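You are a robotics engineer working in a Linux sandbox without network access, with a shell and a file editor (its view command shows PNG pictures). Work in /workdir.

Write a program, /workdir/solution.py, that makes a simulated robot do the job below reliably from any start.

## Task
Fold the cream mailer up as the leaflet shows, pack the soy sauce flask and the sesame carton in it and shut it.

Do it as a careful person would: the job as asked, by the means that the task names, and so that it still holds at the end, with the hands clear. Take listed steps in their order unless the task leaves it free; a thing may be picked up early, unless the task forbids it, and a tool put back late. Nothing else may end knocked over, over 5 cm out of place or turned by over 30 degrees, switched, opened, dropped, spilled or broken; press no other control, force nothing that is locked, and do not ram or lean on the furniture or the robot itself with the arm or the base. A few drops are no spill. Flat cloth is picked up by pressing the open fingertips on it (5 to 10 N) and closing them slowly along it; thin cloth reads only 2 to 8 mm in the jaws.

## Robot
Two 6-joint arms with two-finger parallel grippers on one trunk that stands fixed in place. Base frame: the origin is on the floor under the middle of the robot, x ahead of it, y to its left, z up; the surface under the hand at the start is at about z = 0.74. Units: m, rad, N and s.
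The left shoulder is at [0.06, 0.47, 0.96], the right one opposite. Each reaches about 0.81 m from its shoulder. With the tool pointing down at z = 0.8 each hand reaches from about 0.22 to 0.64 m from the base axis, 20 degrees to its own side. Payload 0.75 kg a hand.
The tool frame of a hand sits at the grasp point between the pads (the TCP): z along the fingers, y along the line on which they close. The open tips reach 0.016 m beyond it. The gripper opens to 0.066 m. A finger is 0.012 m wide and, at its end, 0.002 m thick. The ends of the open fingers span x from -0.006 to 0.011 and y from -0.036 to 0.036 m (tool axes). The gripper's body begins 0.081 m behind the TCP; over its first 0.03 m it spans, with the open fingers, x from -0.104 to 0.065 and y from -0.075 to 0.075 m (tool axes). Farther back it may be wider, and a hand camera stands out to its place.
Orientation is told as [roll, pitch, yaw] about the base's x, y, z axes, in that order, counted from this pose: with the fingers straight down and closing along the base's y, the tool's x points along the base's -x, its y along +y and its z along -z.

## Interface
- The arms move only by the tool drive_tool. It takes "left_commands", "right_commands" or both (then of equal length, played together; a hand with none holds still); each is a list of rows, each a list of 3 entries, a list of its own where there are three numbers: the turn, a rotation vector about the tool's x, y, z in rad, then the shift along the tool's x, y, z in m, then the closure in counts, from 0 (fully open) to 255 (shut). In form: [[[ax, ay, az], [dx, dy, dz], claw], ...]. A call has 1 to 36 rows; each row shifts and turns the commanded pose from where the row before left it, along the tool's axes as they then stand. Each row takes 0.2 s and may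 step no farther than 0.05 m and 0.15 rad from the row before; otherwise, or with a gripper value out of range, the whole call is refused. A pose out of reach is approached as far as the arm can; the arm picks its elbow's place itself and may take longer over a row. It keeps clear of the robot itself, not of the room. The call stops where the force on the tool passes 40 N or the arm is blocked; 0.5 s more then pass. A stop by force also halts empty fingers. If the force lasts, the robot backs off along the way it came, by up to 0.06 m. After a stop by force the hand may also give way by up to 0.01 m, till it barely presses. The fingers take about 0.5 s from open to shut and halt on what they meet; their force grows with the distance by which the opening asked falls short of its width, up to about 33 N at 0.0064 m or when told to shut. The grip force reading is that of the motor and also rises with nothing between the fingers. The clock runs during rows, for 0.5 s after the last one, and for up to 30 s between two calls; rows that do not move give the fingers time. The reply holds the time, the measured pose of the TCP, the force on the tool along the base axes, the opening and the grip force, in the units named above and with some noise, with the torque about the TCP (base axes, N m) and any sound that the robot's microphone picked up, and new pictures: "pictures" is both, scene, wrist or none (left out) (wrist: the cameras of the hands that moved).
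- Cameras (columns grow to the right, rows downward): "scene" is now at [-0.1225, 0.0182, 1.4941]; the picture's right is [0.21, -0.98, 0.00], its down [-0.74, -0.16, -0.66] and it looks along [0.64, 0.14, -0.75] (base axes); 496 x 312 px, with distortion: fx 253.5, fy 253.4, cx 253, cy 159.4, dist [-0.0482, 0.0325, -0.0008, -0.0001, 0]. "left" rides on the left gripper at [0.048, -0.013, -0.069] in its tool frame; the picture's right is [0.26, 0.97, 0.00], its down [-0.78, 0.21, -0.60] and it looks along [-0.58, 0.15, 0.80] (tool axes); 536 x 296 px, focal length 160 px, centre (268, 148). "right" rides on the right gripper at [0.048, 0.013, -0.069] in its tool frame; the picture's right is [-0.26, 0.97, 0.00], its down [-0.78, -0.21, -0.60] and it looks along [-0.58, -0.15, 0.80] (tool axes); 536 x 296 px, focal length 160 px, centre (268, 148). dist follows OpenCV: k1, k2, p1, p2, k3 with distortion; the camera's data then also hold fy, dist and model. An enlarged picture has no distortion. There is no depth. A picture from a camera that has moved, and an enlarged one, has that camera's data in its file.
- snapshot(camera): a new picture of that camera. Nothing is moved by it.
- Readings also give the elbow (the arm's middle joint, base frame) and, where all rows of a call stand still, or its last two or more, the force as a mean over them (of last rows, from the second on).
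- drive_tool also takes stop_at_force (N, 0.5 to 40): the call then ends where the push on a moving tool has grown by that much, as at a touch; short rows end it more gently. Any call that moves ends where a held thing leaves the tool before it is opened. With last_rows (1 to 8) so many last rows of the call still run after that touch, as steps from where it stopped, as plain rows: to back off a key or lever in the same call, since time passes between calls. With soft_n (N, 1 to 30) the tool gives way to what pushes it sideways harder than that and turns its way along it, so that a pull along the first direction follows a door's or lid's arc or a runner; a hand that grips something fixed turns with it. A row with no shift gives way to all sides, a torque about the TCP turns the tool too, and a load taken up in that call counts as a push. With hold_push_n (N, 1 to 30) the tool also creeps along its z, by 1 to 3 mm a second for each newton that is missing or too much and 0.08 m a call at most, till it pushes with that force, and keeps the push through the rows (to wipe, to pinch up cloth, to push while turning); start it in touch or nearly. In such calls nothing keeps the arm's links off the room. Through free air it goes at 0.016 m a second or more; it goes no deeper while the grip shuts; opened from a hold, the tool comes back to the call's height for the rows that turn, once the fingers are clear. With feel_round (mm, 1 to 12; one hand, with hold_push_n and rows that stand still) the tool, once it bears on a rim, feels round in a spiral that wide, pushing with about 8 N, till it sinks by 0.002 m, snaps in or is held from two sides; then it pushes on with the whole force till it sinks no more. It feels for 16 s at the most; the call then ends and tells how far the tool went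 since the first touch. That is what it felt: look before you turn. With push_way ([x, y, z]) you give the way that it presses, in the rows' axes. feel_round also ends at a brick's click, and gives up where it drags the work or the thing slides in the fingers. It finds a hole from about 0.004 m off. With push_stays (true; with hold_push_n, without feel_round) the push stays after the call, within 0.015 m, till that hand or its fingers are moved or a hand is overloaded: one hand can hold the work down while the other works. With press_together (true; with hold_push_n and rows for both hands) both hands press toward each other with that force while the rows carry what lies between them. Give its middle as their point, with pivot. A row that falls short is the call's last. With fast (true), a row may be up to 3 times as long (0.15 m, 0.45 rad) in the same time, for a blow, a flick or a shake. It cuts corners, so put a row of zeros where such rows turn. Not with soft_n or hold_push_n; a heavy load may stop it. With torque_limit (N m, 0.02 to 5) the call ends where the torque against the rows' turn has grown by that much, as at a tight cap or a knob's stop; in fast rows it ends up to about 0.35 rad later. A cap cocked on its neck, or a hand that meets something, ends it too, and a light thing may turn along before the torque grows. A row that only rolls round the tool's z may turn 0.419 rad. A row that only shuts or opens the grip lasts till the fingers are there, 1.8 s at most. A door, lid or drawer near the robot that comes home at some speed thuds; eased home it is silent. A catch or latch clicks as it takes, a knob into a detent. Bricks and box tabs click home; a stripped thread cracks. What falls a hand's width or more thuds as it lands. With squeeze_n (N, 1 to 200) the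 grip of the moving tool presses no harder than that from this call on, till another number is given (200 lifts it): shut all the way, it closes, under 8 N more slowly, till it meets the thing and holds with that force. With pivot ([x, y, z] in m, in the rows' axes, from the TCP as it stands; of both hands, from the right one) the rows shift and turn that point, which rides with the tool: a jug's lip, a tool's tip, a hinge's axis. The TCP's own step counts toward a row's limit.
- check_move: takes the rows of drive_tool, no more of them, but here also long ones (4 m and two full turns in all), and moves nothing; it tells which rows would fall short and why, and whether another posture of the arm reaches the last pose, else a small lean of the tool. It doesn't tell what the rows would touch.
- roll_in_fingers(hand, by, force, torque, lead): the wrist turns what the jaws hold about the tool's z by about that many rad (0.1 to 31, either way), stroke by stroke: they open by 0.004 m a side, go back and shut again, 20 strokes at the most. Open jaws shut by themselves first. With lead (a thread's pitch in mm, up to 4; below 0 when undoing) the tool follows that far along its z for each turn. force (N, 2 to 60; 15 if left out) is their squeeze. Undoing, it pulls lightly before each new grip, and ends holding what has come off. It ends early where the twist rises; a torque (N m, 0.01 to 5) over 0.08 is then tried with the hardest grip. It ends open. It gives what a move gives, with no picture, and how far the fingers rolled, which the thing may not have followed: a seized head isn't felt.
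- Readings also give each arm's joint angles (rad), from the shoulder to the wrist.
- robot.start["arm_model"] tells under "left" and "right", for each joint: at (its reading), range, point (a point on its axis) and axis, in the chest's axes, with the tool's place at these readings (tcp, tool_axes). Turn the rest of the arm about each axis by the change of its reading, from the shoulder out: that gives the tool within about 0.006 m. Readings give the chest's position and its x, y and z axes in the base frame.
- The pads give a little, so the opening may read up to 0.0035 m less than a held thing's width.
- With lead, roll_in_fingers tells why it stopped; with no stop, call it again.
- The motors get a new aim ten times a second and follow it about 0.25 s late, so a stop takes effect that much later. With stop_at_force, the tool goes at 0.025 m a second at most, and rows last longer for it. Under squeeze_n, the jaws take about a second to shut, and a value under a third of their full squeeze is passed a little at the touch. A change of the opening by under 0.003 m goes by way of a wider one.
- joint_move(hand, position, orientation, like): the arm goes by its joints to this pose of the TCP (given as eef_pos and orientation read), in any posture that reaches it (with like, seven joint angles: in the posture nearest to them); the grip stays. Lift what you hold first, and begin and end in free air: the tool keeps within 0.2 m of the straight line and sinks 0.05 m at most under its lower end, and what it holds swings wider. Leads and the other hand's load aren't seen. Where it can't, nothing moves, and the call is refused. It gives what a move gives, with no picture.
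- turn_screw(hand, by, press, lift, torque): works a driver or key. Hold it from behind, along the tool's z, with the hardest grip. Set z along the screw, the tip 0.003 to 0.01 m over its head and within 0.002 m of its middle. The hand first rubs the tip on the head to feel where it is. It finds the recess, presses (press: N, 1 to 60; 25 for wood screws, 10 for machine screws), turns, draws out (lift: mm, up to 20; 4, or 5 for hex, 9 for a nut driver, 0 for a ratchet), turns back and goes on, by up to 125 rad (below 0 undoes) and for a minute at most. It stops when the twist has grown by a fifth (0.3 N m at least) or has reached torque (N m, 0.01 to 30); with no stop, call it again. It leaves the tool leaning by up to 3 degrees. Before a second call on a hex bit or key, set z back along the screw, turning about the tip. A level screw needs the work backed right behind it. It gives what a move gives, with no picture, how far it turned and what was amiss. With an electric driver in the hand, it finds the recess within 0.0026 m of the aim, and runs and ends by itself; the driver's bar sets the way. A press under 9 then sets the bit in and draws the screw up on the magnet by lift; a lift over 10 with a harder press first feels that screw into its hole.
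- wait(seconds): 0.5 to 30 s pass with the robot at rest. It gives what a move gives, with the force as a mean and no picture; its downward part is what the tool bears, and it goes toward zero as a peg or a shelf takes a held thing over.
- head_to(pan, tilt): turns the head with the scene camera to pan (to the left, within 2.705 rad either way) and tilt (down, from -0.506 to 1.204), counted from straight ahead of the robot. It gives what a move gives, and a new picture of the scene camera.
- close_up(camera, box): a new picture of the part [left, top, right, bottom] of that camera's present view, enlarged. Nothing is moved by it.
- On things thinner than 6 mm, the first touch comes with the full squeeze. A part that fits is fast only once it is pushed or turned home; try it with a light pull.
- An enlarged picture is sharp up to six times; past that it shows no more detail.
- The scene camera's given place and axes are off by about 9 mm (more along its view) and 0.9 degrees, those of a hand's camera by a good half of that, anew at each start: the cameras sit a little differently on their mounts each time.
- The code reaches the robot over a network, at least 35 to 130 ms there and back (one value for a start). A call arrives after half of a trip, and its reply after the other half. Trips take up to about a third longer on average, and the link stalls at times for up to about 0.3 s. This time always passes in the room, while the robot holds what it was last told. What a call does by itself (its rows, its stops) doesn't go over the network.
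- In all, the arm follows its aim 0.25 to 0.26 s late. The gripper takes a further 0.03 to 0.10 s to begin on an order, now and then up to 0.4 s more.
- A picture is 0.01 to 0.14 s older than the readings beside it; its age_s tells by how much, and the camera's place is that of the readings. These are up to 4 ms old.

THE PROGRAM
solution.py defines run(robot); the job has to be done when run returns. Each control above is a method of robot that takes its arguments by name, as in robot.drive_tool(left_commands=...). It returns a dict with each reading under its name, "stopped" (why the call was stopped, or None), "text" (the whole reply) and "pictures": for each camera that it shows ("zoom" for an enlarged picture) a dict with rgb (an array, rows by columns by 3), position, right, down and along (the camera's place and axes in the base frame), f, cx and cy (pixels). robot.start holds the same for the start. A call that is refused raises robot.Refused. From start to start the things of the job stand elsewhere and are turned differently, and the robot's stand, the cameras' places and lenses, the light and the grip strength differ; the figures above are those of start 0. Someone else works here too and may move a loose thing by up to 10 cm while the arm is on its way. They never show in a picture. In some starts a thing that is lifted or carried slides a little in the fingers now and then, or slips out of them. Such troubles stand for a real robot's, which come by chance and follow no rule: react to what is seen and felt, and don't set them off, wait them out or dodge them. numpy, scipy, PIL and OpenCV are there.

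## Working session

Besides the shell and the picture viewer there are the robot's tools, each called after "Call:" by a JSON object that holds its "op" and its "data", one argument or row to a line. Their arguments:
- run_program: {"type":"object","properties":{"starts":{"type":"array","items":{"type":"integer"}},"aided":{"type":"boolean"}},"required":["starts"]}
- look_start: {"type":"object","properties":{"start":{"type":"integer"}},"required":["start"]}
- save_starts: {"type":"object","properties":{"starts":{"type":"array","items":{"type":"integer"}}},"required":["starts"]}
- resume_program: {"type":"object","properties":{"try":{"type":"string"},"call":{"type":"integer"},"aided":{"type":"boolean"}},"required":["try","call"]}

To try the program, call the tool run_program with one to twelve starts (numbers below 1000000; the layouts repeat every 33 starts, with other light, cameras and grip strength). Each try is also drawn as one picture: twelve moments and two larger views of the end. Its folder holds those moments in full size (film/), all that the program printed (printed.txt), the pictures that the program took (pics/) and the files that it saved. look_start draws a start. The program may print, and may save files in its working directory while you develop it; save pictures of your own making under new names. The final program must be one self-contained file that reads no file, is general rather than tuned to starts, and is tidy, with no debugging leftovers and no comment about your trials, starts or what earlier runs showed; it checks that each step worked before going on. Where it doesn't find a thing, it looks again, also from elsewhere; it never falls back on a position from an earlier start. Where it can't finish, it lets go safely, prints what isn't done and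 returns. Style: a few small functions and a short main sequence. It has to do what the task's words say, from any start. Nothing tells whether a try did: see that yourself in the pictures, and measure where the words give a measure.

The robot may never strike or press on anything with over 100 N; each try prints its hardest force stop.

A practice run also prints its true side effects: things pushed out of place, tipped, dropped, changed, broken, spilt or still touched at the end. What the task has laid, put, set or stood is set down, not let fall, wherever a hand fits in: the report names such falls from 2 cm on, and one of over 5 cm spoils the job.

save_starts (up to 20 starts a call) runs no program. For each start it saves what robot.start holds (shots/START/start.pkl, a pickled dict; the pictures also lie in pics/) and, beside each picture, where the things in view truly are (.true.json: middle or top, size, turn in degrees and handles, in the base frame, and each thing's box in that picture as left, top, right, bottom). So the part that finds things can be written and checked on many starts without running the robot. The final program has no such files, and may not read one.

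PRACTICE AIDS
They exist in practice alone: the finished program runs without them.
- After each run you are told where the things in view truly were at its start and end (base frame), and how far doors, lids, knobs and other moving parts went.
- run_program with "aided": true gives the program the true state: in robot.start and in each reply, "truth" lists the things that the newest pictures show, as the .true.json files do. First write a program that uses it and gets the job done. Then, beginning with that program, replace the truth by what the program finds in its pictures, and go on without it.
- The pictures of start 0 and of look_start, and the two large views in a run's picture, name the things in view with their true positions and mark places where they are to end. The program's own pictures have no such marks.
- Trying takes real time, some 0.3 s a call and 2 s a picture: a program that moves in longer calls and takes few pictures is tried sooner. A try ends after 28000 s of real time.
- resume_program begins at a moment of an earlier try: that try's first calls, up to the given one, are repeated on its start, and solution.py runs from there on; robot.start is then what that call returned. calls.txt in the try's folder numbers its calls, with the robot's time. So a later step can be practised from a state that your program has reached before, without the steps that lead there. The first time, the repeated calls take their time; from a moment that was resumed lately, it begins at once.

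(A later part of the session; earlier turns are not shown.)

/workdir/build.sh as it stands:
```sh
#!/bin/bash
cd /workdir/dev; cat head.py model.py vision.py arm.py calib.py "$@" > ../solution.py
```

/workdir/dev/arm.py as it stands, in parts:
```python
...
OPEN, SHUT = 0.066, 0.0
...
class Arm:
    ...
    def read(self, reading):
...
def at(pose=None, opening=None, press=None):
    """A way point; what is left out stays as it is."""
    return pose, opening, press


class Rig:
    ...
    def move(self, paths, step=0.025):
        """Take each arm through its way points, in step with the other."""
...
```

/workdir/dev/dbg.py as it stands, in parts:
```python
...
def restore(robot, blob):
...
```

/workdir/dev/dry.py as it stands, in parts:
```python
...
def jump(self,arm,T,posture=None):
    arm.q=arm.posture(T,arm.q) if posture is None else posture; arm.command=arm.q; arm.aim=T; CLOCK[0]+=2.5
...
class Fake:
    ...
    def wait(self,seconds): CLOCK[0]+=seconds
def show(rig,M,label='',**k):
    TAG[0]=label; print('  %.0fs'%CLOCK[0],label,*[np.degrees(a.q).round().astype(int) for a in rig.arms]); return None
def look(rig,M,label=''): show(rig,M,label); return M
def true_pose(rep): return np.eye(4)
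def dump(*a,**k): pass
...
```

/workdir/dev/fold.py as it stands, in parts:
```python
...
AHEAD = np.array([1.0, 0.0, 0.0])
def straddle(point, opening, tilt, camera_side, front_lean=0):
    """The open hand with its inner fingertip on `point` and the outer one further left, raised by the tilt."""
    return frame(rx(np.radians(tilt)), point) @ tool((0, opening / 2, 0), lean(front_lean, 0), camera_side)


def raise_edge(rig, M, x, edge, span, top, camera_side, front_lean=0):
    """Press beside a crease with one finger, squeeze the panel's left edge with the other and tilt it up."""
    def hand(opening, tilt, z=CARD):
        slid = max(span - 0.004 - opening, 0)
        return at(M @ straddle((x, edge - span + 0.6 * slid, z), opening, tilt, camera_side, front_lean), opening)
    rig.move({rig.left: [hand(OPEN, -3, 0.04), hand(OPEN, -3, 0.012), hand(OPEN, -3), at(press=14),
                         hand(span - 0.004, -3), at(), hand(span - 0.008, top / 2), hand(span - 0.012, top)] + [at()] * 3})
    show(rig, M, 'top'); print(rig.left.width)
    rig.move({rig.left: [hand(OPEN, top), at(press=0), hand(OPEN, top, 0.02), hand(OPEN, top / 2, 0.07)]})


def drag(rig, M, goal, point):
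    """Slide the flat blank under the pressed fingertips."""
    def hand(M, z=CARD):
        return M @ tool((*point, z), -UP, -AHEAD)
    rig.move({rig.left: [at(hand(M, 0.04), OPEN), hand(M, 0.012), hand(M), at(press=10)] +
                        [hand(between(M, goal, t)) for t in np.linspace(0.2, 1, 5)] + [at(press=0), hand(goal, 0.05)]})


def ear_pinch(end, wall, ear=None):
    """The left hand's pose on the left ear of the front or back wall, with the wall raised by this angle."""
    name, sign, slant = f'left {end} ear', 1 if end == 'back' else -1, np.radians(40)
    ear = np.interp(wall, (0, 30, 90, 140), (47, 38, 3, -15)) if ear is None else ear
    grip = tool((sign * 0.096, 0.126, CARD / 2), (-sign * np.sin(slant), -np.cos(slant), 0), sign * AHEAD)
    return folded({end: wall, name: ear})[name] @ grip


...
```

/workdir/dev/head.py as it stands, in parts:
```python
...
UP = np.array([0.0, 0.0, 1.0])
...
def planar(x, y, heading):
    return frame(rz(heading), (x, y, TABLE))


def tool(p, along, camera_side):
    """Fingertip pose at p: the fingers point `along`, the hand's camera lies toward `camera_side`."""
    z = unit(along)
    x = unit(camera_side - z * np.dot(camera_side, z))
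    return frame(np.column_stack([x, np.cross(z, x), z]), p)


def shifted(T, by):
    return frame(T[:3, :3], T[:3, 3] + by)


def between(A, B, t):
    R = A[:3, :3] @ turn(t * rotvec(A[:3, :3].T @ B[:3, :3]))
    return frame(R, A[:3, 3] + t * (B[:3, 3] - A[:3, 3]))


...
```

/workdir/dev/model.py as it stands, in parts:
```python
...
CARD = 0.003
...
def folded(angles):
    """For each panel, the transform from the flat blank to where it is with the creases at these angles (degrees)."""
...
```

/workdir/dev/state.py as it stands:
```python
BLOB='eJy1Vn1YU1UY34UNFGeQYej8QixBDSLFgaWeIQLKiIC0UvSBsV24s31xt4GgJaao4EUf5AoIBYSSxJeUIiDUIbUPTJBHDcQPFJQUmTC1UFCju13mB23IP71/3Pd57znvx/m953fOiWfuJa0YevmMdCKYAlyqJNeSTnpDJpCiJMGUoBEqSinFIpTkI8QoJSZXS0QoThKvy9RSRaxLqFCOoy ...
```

Call:
{"op": "resume_program", "data": {
  "try": "runs/006_start1",
  "call": 35,
  "aided": true
}}

```text
start 1: the program crashed; ended at 74 s after 12 calls; force stops 0; side effects: none; picture: runs/018_start1/film.png
truly, at the start (base frame, m): cream mailer middle [0.362, 0.128, 0.741], turned -91.0 degrees; soy sauce flask middle [0.405, -0.341, 0.759], turned 124.0 degrees; cream mailer inside top [0.366, 0.128, 0.743], turned -91.0 degrees; sesame carton middle [0.357, -0.268, 0.758], turned 117.0 degrees; cream mailer front wall middle [0.269, 0.129, 0.741], turned to 0.0 degrees (shut 90.0, open 0.0); cream mailer right outer wall middle [0.36, -0.004, 0.741], turned to -0.0 degrees (shut 90.0, open 0.0); cream mailer back wall middle [0.454, 0.127, 0.741], turned to -0.0 degrees (shut 90.0, open 0.0); cream mailer right front ear middle [0.269, 0.008, 0.741], turned to -0.0 degrees (shut 90.0, open 0.0); cream mailer right wall top middle [0.36, -0.041, 0.741], turned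 to 0.0 degrees (shut 90.0, open 0.0); cream mailer right back ear middle [0.452, 0.006, 0.741], turned to 0.0 degrees (shut 90.0, open 0.0); cream mailer left outer wall middle [0.363, 0.26, 0.741], turned to -0.0 degrees (shut 90.0, open 0.0); cream mailer left front ear middle [0.272, 0.25, 0.741], turned to -0.0 degrees (shut 90.0, open 0.0); yellow board middle [0.384, -0.304, 0.744], turned 121.0 degrees; cream mailer left back ear middle [0.454, 0.249, 0.741], turned to 0.0 degrees (shut 90.0, open 0.0); cream mailer right inner wall middle [0.36, -0.077, 0.741], turned to 0.0 degrees (shut 90.0, open 0.0); cream mailer left wall top middle [0.363, 0.297, 0.741], turned to 0.0 degrees (shut 90.0, open 0.0)
truly, at the end (base frame, m): cream mailer middle [0.333, 0.123, 0.742], turned -85.0 degrees; soy sauce flask middle [0.405, -0.341, 0.759], turned 124.0 degrees; cream mailer inside top [0.337, 0.123, 0.743], turned -85.0 degrees; sesame carton middle [0.357, -0.268, 0.758], turned 117.0 degrees; cream mailer left back ear middle [0.414, 0.251, 0.748], turned to 14.5 degrees (shut 90.0, open 0.0); cream mailer left lid wing middle [0.507, 0.25, 0.742], turned to 0.4 degrees (shut 90.0, open 0.0); cream mailer left outer wall middle [0.322, 0.254, 0.742], turned to -0.0 degrees (shut 90.0, open 0.0); cream mailer left wall top middle [0.319, 0.291, 0.742], turned to 0.0 degrees (shut 90.0, open 0.0); cream mailer left inner wall middle [0.316, 0.327, 0.742], turned to 0.0 degrees (shut 90.0, open 0.0); cream mailer back wall middle [0.426, 0.131, 0.742], turned to -0.0 degrees (shut 90.0, open 0.0); cream mailer lid middle [0.516, 0.139, 0.742], turned to -0.0 degrees (shut 90.0, open 0.0); cream mailer tuck flap middle [0.603, 0.146, 0.742], turned to -0.0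 degrees (shut 90.0, open 0.0); cream mailer left front ear middle [0.232, 0.236, 0.742], turned to 0.0 degrees (shut 90.0, open 0.0); cream mailer front wall middle [0.242, 0.115, 0.742], turned to 0.0 degrees (shut 90.0, open 0.0); cream mailer right lid wing middle [0.526, 0.027, 0.742], turned to 0.1 degrees (shut 90.0, open 0.0); cream mailer right back ear middle [0.435, 0.01, 0.742], turned to 0.0 degrees (shut 90.0, open 0.0)
truly, parts that move: cream mailer front wall turns from 90 (shut) to 0 (open) degrees: 0 at the start, 0 to 0 on the way, 0 at the end; cream mailer right outer wall turns from 90 (shut) to 0 (open) degrees: -0 at the start, -0 to -0 on the way, -0 at the end; cream mailer back wall turns from 90 (shut) to 0 (open) degrees: -0 at the start, -0 to -0 on the way, -0 at the end; cream mailer right front ear turns from 90 (shut) to 0 (open) degrees: -0 at the start, -0 to -0 on the way, -0 at the end; cream mailer right wall top turns from 90 (shut) to 0 (open) degrees: 0 at the start, 0 to 0 on the way, 0 at the end; cream mailer right back ear turns from 90 (shut) to 0 (open) degrees: 0 at the start, 0 to 0 on the way, 0 at the end; cream mailer left outer wall turns from 90 (shut) to 0 (open) degrees: -0 at the start, -0 to 0.1 on the way, -0 at the end; cream mailer left front ear turns from 90 (shut) to 0 (open) degrees: -0 at the start, -0 to -0 on the way, 0 at the end
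0 start |  @[0.362, 0.128, 0.741] -1.0 0 | L [-71 326 260] R [ -76 -572  262]
1 dragged |  @[0.339, 0.146, 0.741] 3.0 0 | L [91 49 52] R [-187 -560  261]
   moved [12.9 -2.3] -11.2
2 top |  @[0.342, 0.145, 0.742] 2.0 0 Lbe=48 | L [ 92 114  23] R [ -89 -586  261]
0.0516
3 raised |  @[0.342, 0.144, 0.742] 3.0 0 Lbe=20 | L [ 90 121  83] R [ -89 -586  260]
   moved [ 2.9 -1.9] 0.0
4 around |  @[0.334, 0.126, 0.742] 5.0 0 Lbe=4 | L [ 93 117  25] R [ -93 -584  260]
5 pinched |  @[0.333, 0.123, 0.742] 5.0 0 Lbe=14 | L [ 93 116  25] R [ -93 -584  260]
0.0
Traceback (most recent call last):
  File "solution.py", line 668, in run
    M = wall(rig, M, 'back', goal)
  File "solution.py", line 653, in wall
    rig.move({L: [at(opening=SHUT), at(), at(), at()]}); show(rig, M, 'pinched'); print(L.width); assert L.width > 0.0015
                                                                                                         ^^^^^^^^^^^^^^^^
AssertionError
```

```bash
cd /workdir; python3 - <<'E'
s=open('dev/fold.py').read()
a=s.index("def drag"); 
s=s[:a]+'''def ear_pinch(end, wall, slant=40):
    """The left hand's pose on the left ear of the front or back wall, with the wall raised by this angle."""
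    name, sign, slant = f'left {end} ear', 1 if end == 'back' else -1, np.radians(slant)
    ear = np.interp(wall, (0, 30, 90, 140), (47, 38, 3, -15))
    grip = tool((sign * 0.096, 0.128, CARD / 2), (-sign * np.sin(slant), -np.cos(slant), 0), sign * AHEAD if slant else -AHEAD)
    return folded({end: wall, name: ear})[name] @ grip


def backed(T, distance):
    return shifted(T, -distance * T[:3, 2])


def take_ear(rig, M, P):
    """Come in level, one finger under the raised ear, and pinch it."""
    outside = shifted(P, 0.045 * M[:3, 1])
    rig.move({rig.left: [at(shifted(outside, 0.05 * UP), 0.05), shifted(outside, 0.01 * UP), outside, P]})
    show(rig, M, 'around'); print(rig.left.width)
    rig.move({rig.left: [at(opening=SHUT), at(), at()]})
    show(rig, M, 'pinched'); print(rig.left.width)
    assert rig.left.width > 0.0015


def leave_ear(rig, M):
    outside = shifted(rig.left.aim, 0.045 * M[:3, 1])
    rig.move({rig.left: [at(opening=0.045), outside, shifted(outside, 0.04 * UP)]})
'''
s=s.replace("[at()] * 3})","[at()] * 8})")
open('dev/fold.py','w').write(s)
E
cat > dev/e9.py <<'E'
def swing(rig, M, end, goal):
    L = rig.left
    take_ear(rig, M, M @ ear_pinch(end, 0))
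    rig.move({L: [M @ ear_pinch(end, a) for a in range(10, 61, 10)] + [between(M, goal, t) @ ear_pinch(end, 60 + 30 * t) for t in np.linspace(0.1, 1, 10)]}); M = goal; show(rig, M, '90')
    rig.move({L: [M @ ear_pinch(end, a) for a in range(95, 141, 5)]}); show(rig, M, '140')
    rig.robot.wait(seconds=6)
    rig.move({L: [M @ ear_pinch(end, a) for a in range(135, 89, -5)]}); show(rig, M, '90')
    leave_ear(rig, M)
    return look(rig, M, 'released')
def run(robot):
    rig, M, d = restore(robot, BLOB)
    rig.W = M @ np.linalg.inv(true_pose(show(rig, M, 'start')))
    L, R = rig.left, rig.right
    rig.jump(L, M @ straddle((0.09, 0.09, 0.10), OPEN, 0, -AHEAD))
    raise_edge(rig, M, 0.09, 0.1494, 0.060, 48, -AHEAD)
    M = look(rig, M, 'raised')
    take_ear(rig, M, M @ ear_pinch('back', 0, 0))
    goal = planar(0.335, 0.14, np.radians(15))
    rig.move({L: [between(M, goal, t) @ ear_pinch('back', 0, 0) for t in np.linspace(0.2, 1, 5)]})
    leave_ear(rig, goal)
    M = look(rig, goal, 'carried')
    M = swing(rig, M, 'back', planar(0.44, 0.18, np.radians(-15)))
    dump(rig, M, 'back.pkl', W=rig.W)
    rig.move({L: [M @ straddle((-0.06, 0.18, 0.10), OPEN, 0, -AHEAD), M @ straddle((-0.09, 0.09, 0.09), OPEN, 0, -AHEAD)]})
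    raise_edge(rig, M, -0.09, 0.1494, 0.060, 48, -AHEAD)
    M = look(rig, M, 'raised')
    M = swing(rig, M, 'front', planar(0.39, 0.2, 0))
    dump(rig, M, W=rig.W)
E
./build.sh fold.py dbg.py state.py e9.py; python3 dev/dry.py 2>&1 | grep -E '!!|time|Fail'
```

```text
time 82.49999999999999
```

Call:
{"op": "resume_program", "data": {
  "try": "runs/006_start1",
  "call": 35,
  "aided": true
}}

```text
start 1: the program crashed; ended at 69 s after 10 calls; force stops 0; side effects: none; picture: runs/019_start1/film.png
truly, at the start (base frame, m): cream mailer middle [0.362, 0.128, 0.741], turned -91.0 degrees; soy sauce flask middle [0.405, -0.341, 0.759], turned 124.0 degrees; cream mailer inside top [0.366, 0.128, 0.743], turned -91.0 degrees; sesame carton middle [0.357, -0.268, 0.758], turned 117.0 degrees; cream mailer front wall middle [0.269, 0.129, 0.741], turned to 0.0 degrees (shut 90.0, open 0.0); cream mailer right outer wall middle [0.36, -0.004, 0.741], turned to -0.0 degrees (shut 90.0, open 0.0); cream mailer back wall middle [0.454, 0.127, 0.741], turned to -0.0 degrees (shut 90.0, open 0.0); cream mailer right front ear middle [0.269, 0.008, 0.741], turned to -0.0 degrees (shut 90.0, open 0.0); cream mailer right wall top middle [0.36, -0.041, 0.741], turned to 0.0 degrees (shut 90.0, open 0.0); cream mailer right back ear middle [0.452, 0.006, 0.741], turned to 0.0 degrees (shut 90.0, open 0.0); cream mailer left outer wall middle [0.363, 0.26, 0.741], turned to -0.0 degrees (shut 90.0, open 0.0); cream mailer left front ear middle [0.272, 0.25, 0.741], turned to -0.0 degrees (shut 90.0, open 0.0); yellow board middle [0.384, -0.304, 0.744], turned 121.0 degrees; cream mailer left back ear middle [0.454, 0.249, 0.741], turned to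 0.0 degrees (shut 90.0, open 0.0); cream mailer right inner wall middle [0.36, -0.077, 0.741], turned to 0.0 degrees (shut 90.0, open 0.0); cream mailer left wall top middle [0.363, 0.297, 0.741], turned to 0.0 degrees (shut 90.0, open 0.0)
truly, at the end (base frame, m): cream mailer middle [0.366, 0.129, 0.742], turned -91.0 degrees; soy sauce flask middle [0.405, -0.341, 0.759], turned 124.0 degrees; cream mailer inside top [0.37, 0.129, 0.743], turned -91.0 degrees; sesame carton middle [0.357, -0.268, 0.758], turned 117.0 degrees; cream mailer left back ear middle [0.458, 0.249, 0.742], turned to 1.0 degrees (shut 90.0, open 0.0); cream mailer left lid wing middle [0.551, 0.239, 0.742], turned to 0.2 degrees (shut 90.0, open 0.0); cream mailer left outer wall middle [0.367, 0.261, 0.742], turned to 0.0 degrees (shut 90.0, open 0.0); cream mailer left wall top middle [0.368, 0.298, 0.742], turned to -0.0 degrees (shut 90.0, open 0.0); cream mailer left inner wall middle [0.368, 0.334, 0.742], turned to -0.0 degrees (shut 90.0, open 0.0); cream mailer back wall middle [0.459, 0.128, 0.741], turned to 0.0 degrees (shut 90.0, open 0.0); cream mailer lid middle [0.549, 0.127, 0.742], turned to 0.1 degrees (shut 90.0, open 0.0); cream mailer left front ear middle [0.276, 0.251, 0.742], turned to 0.0 degrees (shut 90.0, open 0.0); cream mailer tuck flap middle [0.637, 0.126, 0.742], turned to -0.0 degrees (shut 90.0, open 0.0); cream mailer front wall middle [0.274, 0.13, 0.742], turned to -0.0 degrees (shut 90.0, open 0.0); cream mailer right back ear middle [0.456, 0.007, 0.742], turned to 0.1 degrees (shut 90.0, open 0.0); cream mailer right lid wing middle [0.548, 0.015, 0.742], turned to 0.0 degrees (shut 90.0, open 0.0)
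truly, parts that move: cream mailer front wall turns from 90 (shut) to 0 (open) degrees: 0 at the start, 0 to 0 on the way, -0 at the end; cream mailer right outer wall turns from 90 (shut) to 0 (open) degrees: -0 at the start, -0 to -0 on the way, -0 at the end; cream mailer back wall turns from 90 (shut) to 0 (open) degrees: -0 at the start, -0 to -0 on the way, 0 at the end; cream mailer right front ear turns from 90 (shut) to 0 (open) degrees: -0 at the start, -0 to -0 on the way, -0 at the end; cream mailer right wall top turns from 90 (shut) to 0 (open) degrees: 0 at the start, 0 to 0 on the way, 0 at the end; cream mailer right back ear turns from 90 (shut) to 0 (open) degrees: 0 at the start, 0 to 0.1 on the way, 0.1 at the end; cream mailer left outer wall turns from 90 (shut) to 0 (open) degrees: -0 at the start, -0 to -0 on the way, 0 at the end; cream mailer left front ear turns from 90 (shut) to 0 (open) degrees: -0 at the start, -0 to -0 on the way, 0 at the end
0 start |  @[0.362, 0.128, 0.741] -1.0 0 | L [-71 326 260] R [ -76 -572  262]
1 top |  @[0.366, 0.129, 0.742] -1.0 0 Lbe=1 | L [ 93 110  22] R [ -78 -573  261]
0.0467
2 raised |  @[0.366, 0.129, 0.742] -1.0 0 Lbe=1 | L [ 90 122  83] R [ -78 -573  261]
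   moved [4.1 1. ] 0.0
3 around |  @[0.366, 0.129, 0.742] -1.0 0 Lbe=1 | L [ 96 116  26] R [ -83 -574  260]
0.0501
4 pinched |  @[0.366, 0.129, 0.742] -1.0 0 Lbe=1 | L [ 97 116  26] R [ -83 -574  260]
0.0
Traceback (most recent call last):
  File "solution.py", line 669, in run
    take_ear(rig, M, M @ ear_pinch('back', 0, 0))
    ~~~~~~~~^^^^^^^^^^^^^^^^^^^^^^^^^^^^^^^^^^^^^
  File "solution.py", line 576, in take_ear
    assert rig.left.width > 0.0015
           ^^^^^^^^^^^^^^^^^^^^^^^
AssertionError
```

```bash
cd /workdir && ls && ls dev && wc -l dev/*.py
```

```text
build.sh
dev
mont.py
pics
runs
shots
solution.py
start0
v.py
an2.py
arm.py
base.py
blob.py
calib.py
dbg.py
dry.py
e1.py
e2.py
e3.py
e4.py
e5.py
e6.py
e7.py
e8.py
e9.py
fit0.py
fold.py
geo.py
head.py
lib.py
model.py
state.py
tools.py
vision.py
   48 dev/an2.py
  184 dev/arm.py
   37 dev/base.py
    3 dev/blob.py
  103 dev/calib.py
   70 dev/dbg.py
   37 dev/dry.py
   37 dev/e1.py
   15 dev/e2.py
   19 dev/e3.py
    3 dev/e4.py
   20 dev/e5.py
   21 dev/e6.py
   40 dev/e7.py
   19 dev/e8.py
   28 dev/e9.py
   41 dev/fit0.py
   47 dev/fold.py
   62 dev/geo.py
   84 dev/head.py
    3 dev/lib.py
   73 dev/model.py
    1 dev/state.py
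    5 dev/tools.py
   90 dev/vision.py
 1090 total
```

```bash
cd /workdir && cat dev/head.py dev/model.py dev/vision.py
```

```text
import cv2
import numpy as np
from scipy.optimize import least_squares
from scipy.spatial.transform import Rotation

TABLE = 0.74
UP = np.array([0.0, 0.0, 1.0])
DOWN = np.diag([-1.0, 1.0, -1.0])
SIDES = {'left': 1, 'right': -1}


class Failed(Exception):
    """A step did not work and cannot be mended."""


# ---------------------------------------------------------------- geometry

def unit(v):
    v = np.asarray(v, float)
    return v / np.linalg.norm(v)


def turn(rotvec):
    return cv2.Rodrigues(np.asarray(rotvec, float))[0]


def rotvec(R):
    return Rotation.from_matrix(R).as_rotvec()


def rx(a):
    c, s = np.cos(a), np.sin(a)
    return np.array([[1, 0, 0], [0, c, -s], [0, s, c]])


def ry(a):
    c, s = np.cos(a), np.sin(a)
    return np.array([[c, 0, s], [0, 1, 0], [-s, 0, c]])


def rz(a):
    c, s = np.cos(a), np.sin(a)
    return np.array([[c, -s, 0], [s, c, 0], [0, 0, 1]])


def frame(R=np.eye(3), p=(0, 0, 0)):
    T = np.eye(4)
    T[:3, :3], T[:3, 3] = R, p
    return T


def apply(T, points):
    return np.asarray(points, float) @ T[:3, :3].T + T[:3, 3]


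def planar(x, y, heading):
    return frame(rz(heading), (x, y, TABLE))


def tool(p, along, camera_side):
    """Fingertip pose at p: the fingers point `along`, the hand's camera lies toward `camera_side`."""
    z = unit(along)
    x = unit(camera_side - z * np.dot(camera_side, z))
    return frame(np.column_stack([x, np.cross(z, x), z]), p)


def shifted(T, by):
    return frame(T[:3, :3], T[:3, 3] + by)


def between(A, B, t):
    R = A[:3, :3] @ turn(t * rotvec(A[:3, :3].T @ B[:3, :3]))
    return frame(R, A[:3, 3] + t * (B[:3, 3] - A[:3, 3]))


def gap(A, B):
    return np.linalg.norm(A[:3, 3] - B[:3, 3]), np.linalg.norm(rotvec(A[:3, :3].T @ B[:3, :3]))


def lean(degrees, toward):
    """A direction that leans this far from straight down, toward the given bearing (degrees)."""
    a, b = np.radians(degrees), np.radians(toward)
    return np.array([np.sin(a) * np.cos(b), np.sin(a) * np.sin(b), -np.cos(a)])


# ---------------------------------------------------------------- the mailer
# Its frame: origin on the table under the floor's middle, x toward the lid, y to the left, z up.

def mirrored(outline):
    return [(x, -y) for x, y in reversed(outline)]


def whole(half):
    return half + mirrored(half)


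def make_panels():
    """name: (parent, a point on the crease, the crease's axis, outline in the flat blank)"""
    ear = [(0.0622, 0.095), (0.0622, 0.145), (0.0664, 0.1494), (0.1074, 0.1494), (0.1216, 0.1246), (0.1234, 0.095)]
    panels = {
        'floor': (None, (0, 0), (1, 0), whole([(-0.059, 0.0982), (0.059, 0.0982)])),
        'front': ('floor', (-0.059, 0), (0, 1),
                  whole([(-0.1146, 0.002), (-0.118, 0.008), (-0.1254, 0.011), (-0.1254, 0.095), (-0.059, 0.095)])),
        'back': ('floor', (0.059, 0), (0, -1), whole([(0.059, 0.095), (0.1259, 0.095)])),
        'lid': ('back', (0.1259, 0), (0, -1), whole([(0.1259, 0.087), (0.2406, 0.087)])),
        'flap': ('lid', (0.2406, 0), (0, -1), whole([(0.2406, 0.0822), (0.2806, 0.0822), (0.2886, 0.0802), (0.295, 0.076),
                                                     (0.2994, 0.0698), (0.3016, 0.0602)])),
    }
    for side, s in SIDES.items():
        for name, parent, y, outline in (
            ('front ear', 'front', 0.095, [(-x, y) for x, y in reversed(ear)]),
            ('back ear', 'back', 0.095, ear),
            ('outer', 'floor', 0.0982, [(-0.0595, 0.0982), (-0.0603, 0.1653), (0.0603, 0.1653), (0.0595, 0.0982)]),
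            ('top', side + ' outer', 0.1653, [(-0.0559, 0.1653), (-0.0558, 0.1722), (0.0558, 0.1722), (0.0559, 0.1653)]),
            ('inner', side + ' top', 0.1722, [(-0.0558, 0.1722), (-0.0532, 0.2362), (0.0532, 0.2362), (0.0558, 0.1722)]),
            ('wing', 'lid', 0.087, [(0.1292, 0.087), (0.1306, 0.0966), (0.134, 0.105), (0.141, 0.1154), (0.151, 0.1256),
                                    (0.1674, 0.138), (0.1776, 0.1446), (0.214, 0.1446), (0.2346, 0.087)]),
        ):
            panels[f'{side} {name}'] = parent, (0, s * y), (s, 0), outline if s > 0 else mirrored(outline)
    return panels


def within(outline, point):
    return cv2.pointPolygonTest(np.float32(outline) * 1000, tuple(1000.0 * np.asarray(point)), False) >= 0


def make_rim(step=0.006):
    """Points on the blank's free edges and slots: (panel, point, outward normal)."""
    slots = [[(x + dx, y + dy) for dx, dy in ((-0.0125, -0.0026), (0.0125, -0.0026), (0.0125, 0.0026), (-0.0125, 0.0026))]
             for x in (-0.031, 0.031) for y in (-0.0916, 0.0916)]
    rim = []
    for name, loop in [(name, panel[3]) for name, panel in PANELS.items()] + [('slot', slot) for slot in slots]:
        loop = np.array(loop)
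        for a, b in zip(loop, np.roll(loop, -1, 0)):
            length = np.linalg.norm(b - a)
            normal = np.array([a[1] - b[1], b[0] - a[0]]) / length
            count = int(length / step + 0.3)
            for t in (np.arange(count) + 0.5) / max(count, 1):
                p = a + t * (b - a)
                if name == 'slot' or not any(within(panel[3], p + 0.004 * normal) for panel in PANELS.values()):
                    rim.append(('floor' if name == 'slot' else name, p, normal))
    return rim


CARD = 0.003
PANELS = make_panels()
RIM = make_rim()


def folded(angles):
    """For each panel, the transform from the flat blank to where it is with the creases at these angles (degrees)."""
    frames = {None: np.eye(4)}
    for name, (parent, point, axis, _) in PANELS.items():
        R, p = turn(np.radians(angles.get(name, 0)) * np.array([*axis, 0])), np.array([*point, CARD / 2])
        frames[name] = frames[parent] @ frame(R, p - R @ p)
    return frames


# ---------------------------------------------------------------- cameras

class Camera:
    """A picture with the pose and lens that it was taken with."""

    def __init__(self, picture, pose=None):
        self.rgb = picture['rgb']
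        self.size = np.array(self.rgb.shape[1::-1])
        self.focal = np.array([picture['f'], picture.get('fy', picture['f'])])
        self.centre = np.array([picture['cx'], picture['cy']])
        self.dist = picture.get('dist')
        axes = np.column_stack([picture['right'], picture['down'], picture['along']])
        self.pose = frame(Rotation.from_matrix(axes).as_matrix(), picture['position']) if pose is None else pose

    def project(self, points, pose=None):
        pose = self.pose if pose is None else pose
        d = (np.asarray(points, float) - pose[:3, 3]) @ pose[:3, :3]
        xy = d[..., :2] / np.maximum(d[..., 2:], 0.01)
        if self.dist is not None:
            r2 = np.minimum((xy ** 2).sum(-1, keepdims=True), 3)
            xy = xy * (1 + self.dist[0] * r2 + self.dist[1] * r2 ** 2)
        return xy * self.focal + self.centre

    def sees(self, pixels, margin=3):
        return np.all((pixels > margin) & (pixels < self.size - 1 - margin), -1)

    def sample(self, pixels):
        return cv2.remap(self.rgb.astype(np.float32), np.float32(pixels), None, cv2.INTER_LINEAR)


def find_edges(camera, pose, points, tangents, outward, reach):
    """Where the card's bright edge lies near each model point: pixels, their normals, and which were found."""
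    pixels = camera.project(points, pose)
    along = camera.project(points + 0.001 * tangents, pose) - pixels
    normals = along[:, ::-1] * (-1, 1) / np.maximum(np.linalg.norm(along, axis=1, keepdims=True), 1e-9)
    normals *= np.sign(((camera.project(points + 0.001 * outward, pose) - pixels) * normals).sum(1, keepdims=True))
    steps = np.arange(-reach - 3, reach + 3.01, 0.5)
    colours = camera.sample(pixels[:, None] + steps[None, :, None] * normals[:, None])
    drop = cv2.GaussianBlur(colours[:, :-2, 2] - colours[:, 2:, 2], (5, 1), 1.0)
    k, i = drop[:, 5:-5].argmax(1) + 5, np.arange(len(points))
    before, peak, after = drop[i, k - 1], drop[i, k], drop[i, k + 1]
    offset = steps[k + 1] + 0.5 * np.clip(0.5 * (before - after) / np.minimum(before - 2 * peak + after, -1e-6), -1, 1)
    found = pixels + offset[:, None] * normals
    beyond = colours[i, np.minimum(k + 7, len(steps) - 1)].max(1)
    return found, normals, (peak > 10) & (beyond > 45) & camera.sees(found)


def flat_rim(T):
    """The flat blank's edge points, their tangents and outward normals, for the mailer pose T."""
    points = apply(T, [(*p, CARD) for _, p, _ in RIM])
    outward = np.array([(*n, 0) for _, _, n in RIM]) @ T[:3, :3].T
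    return points, np.cross(UP, outward), outward


def fit_rim(cameras, model, x, spread, reaches):
    """Adjust the parameters x so that the model's edges lie on those in the pictures.

    model(x) gives, for each picture, the camera's pose and the edge points, tangents and normals.
    Returns x and, for each picture, how many points fit."""
    origin = np.array(x, float)
    for reach in reaches:
        found = [find_edges(c, *m, reach) for c, m in zip(cameras, model(x))]

        def misses(x):
            return [((c.project(m[1][ok], m[0]) - pixels[ok]) * normals[ok]).sum(1)
                    for c, m, (pixels, normals, ok) in zip(cameras, model(x), found)]

        def costs(x):
            miss = np.concatenate(misses(x)) / (reach / 5)
            return np.r_[np.sign(miss) * np.sqrt(np.log1p(miss ** 2)), (x - origin) / spread]

        x = least_squares(costs, x, x_scale=spread, max_nfev=8).x
    return x, [int((np.abs(m) < 0.8).sum()) for m in misses(x)]


def nudged(pose, x):
    return frame(turn(x[3:6]) @ pose[:3, :3], pose[:3, 3] + x[:3])


def locate_camera(camera, mailer):
    """The pose of a hand camera that sees the flat blank, and how many edge points fit it."""
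    rim, best = flat_rim(mailer), (0, camera.pose)
    for guess in np.r_[np.zeros((1, 3)), 0.06 * np.eye(3), -0.06 * np.eye(3)]:
        x, (count,) = fit_rim([camera], lambda x: [(nudged(camera.pose, x), *rim)], np.r_[0, 0, 0, guess],
                              np.array([0.01] * 3 + [0.04] * 3), (20, 12, 8, 5, 3, 2))
        if count > best[0]:
            best = count, nudged(camera.pose, x)
    return best
```

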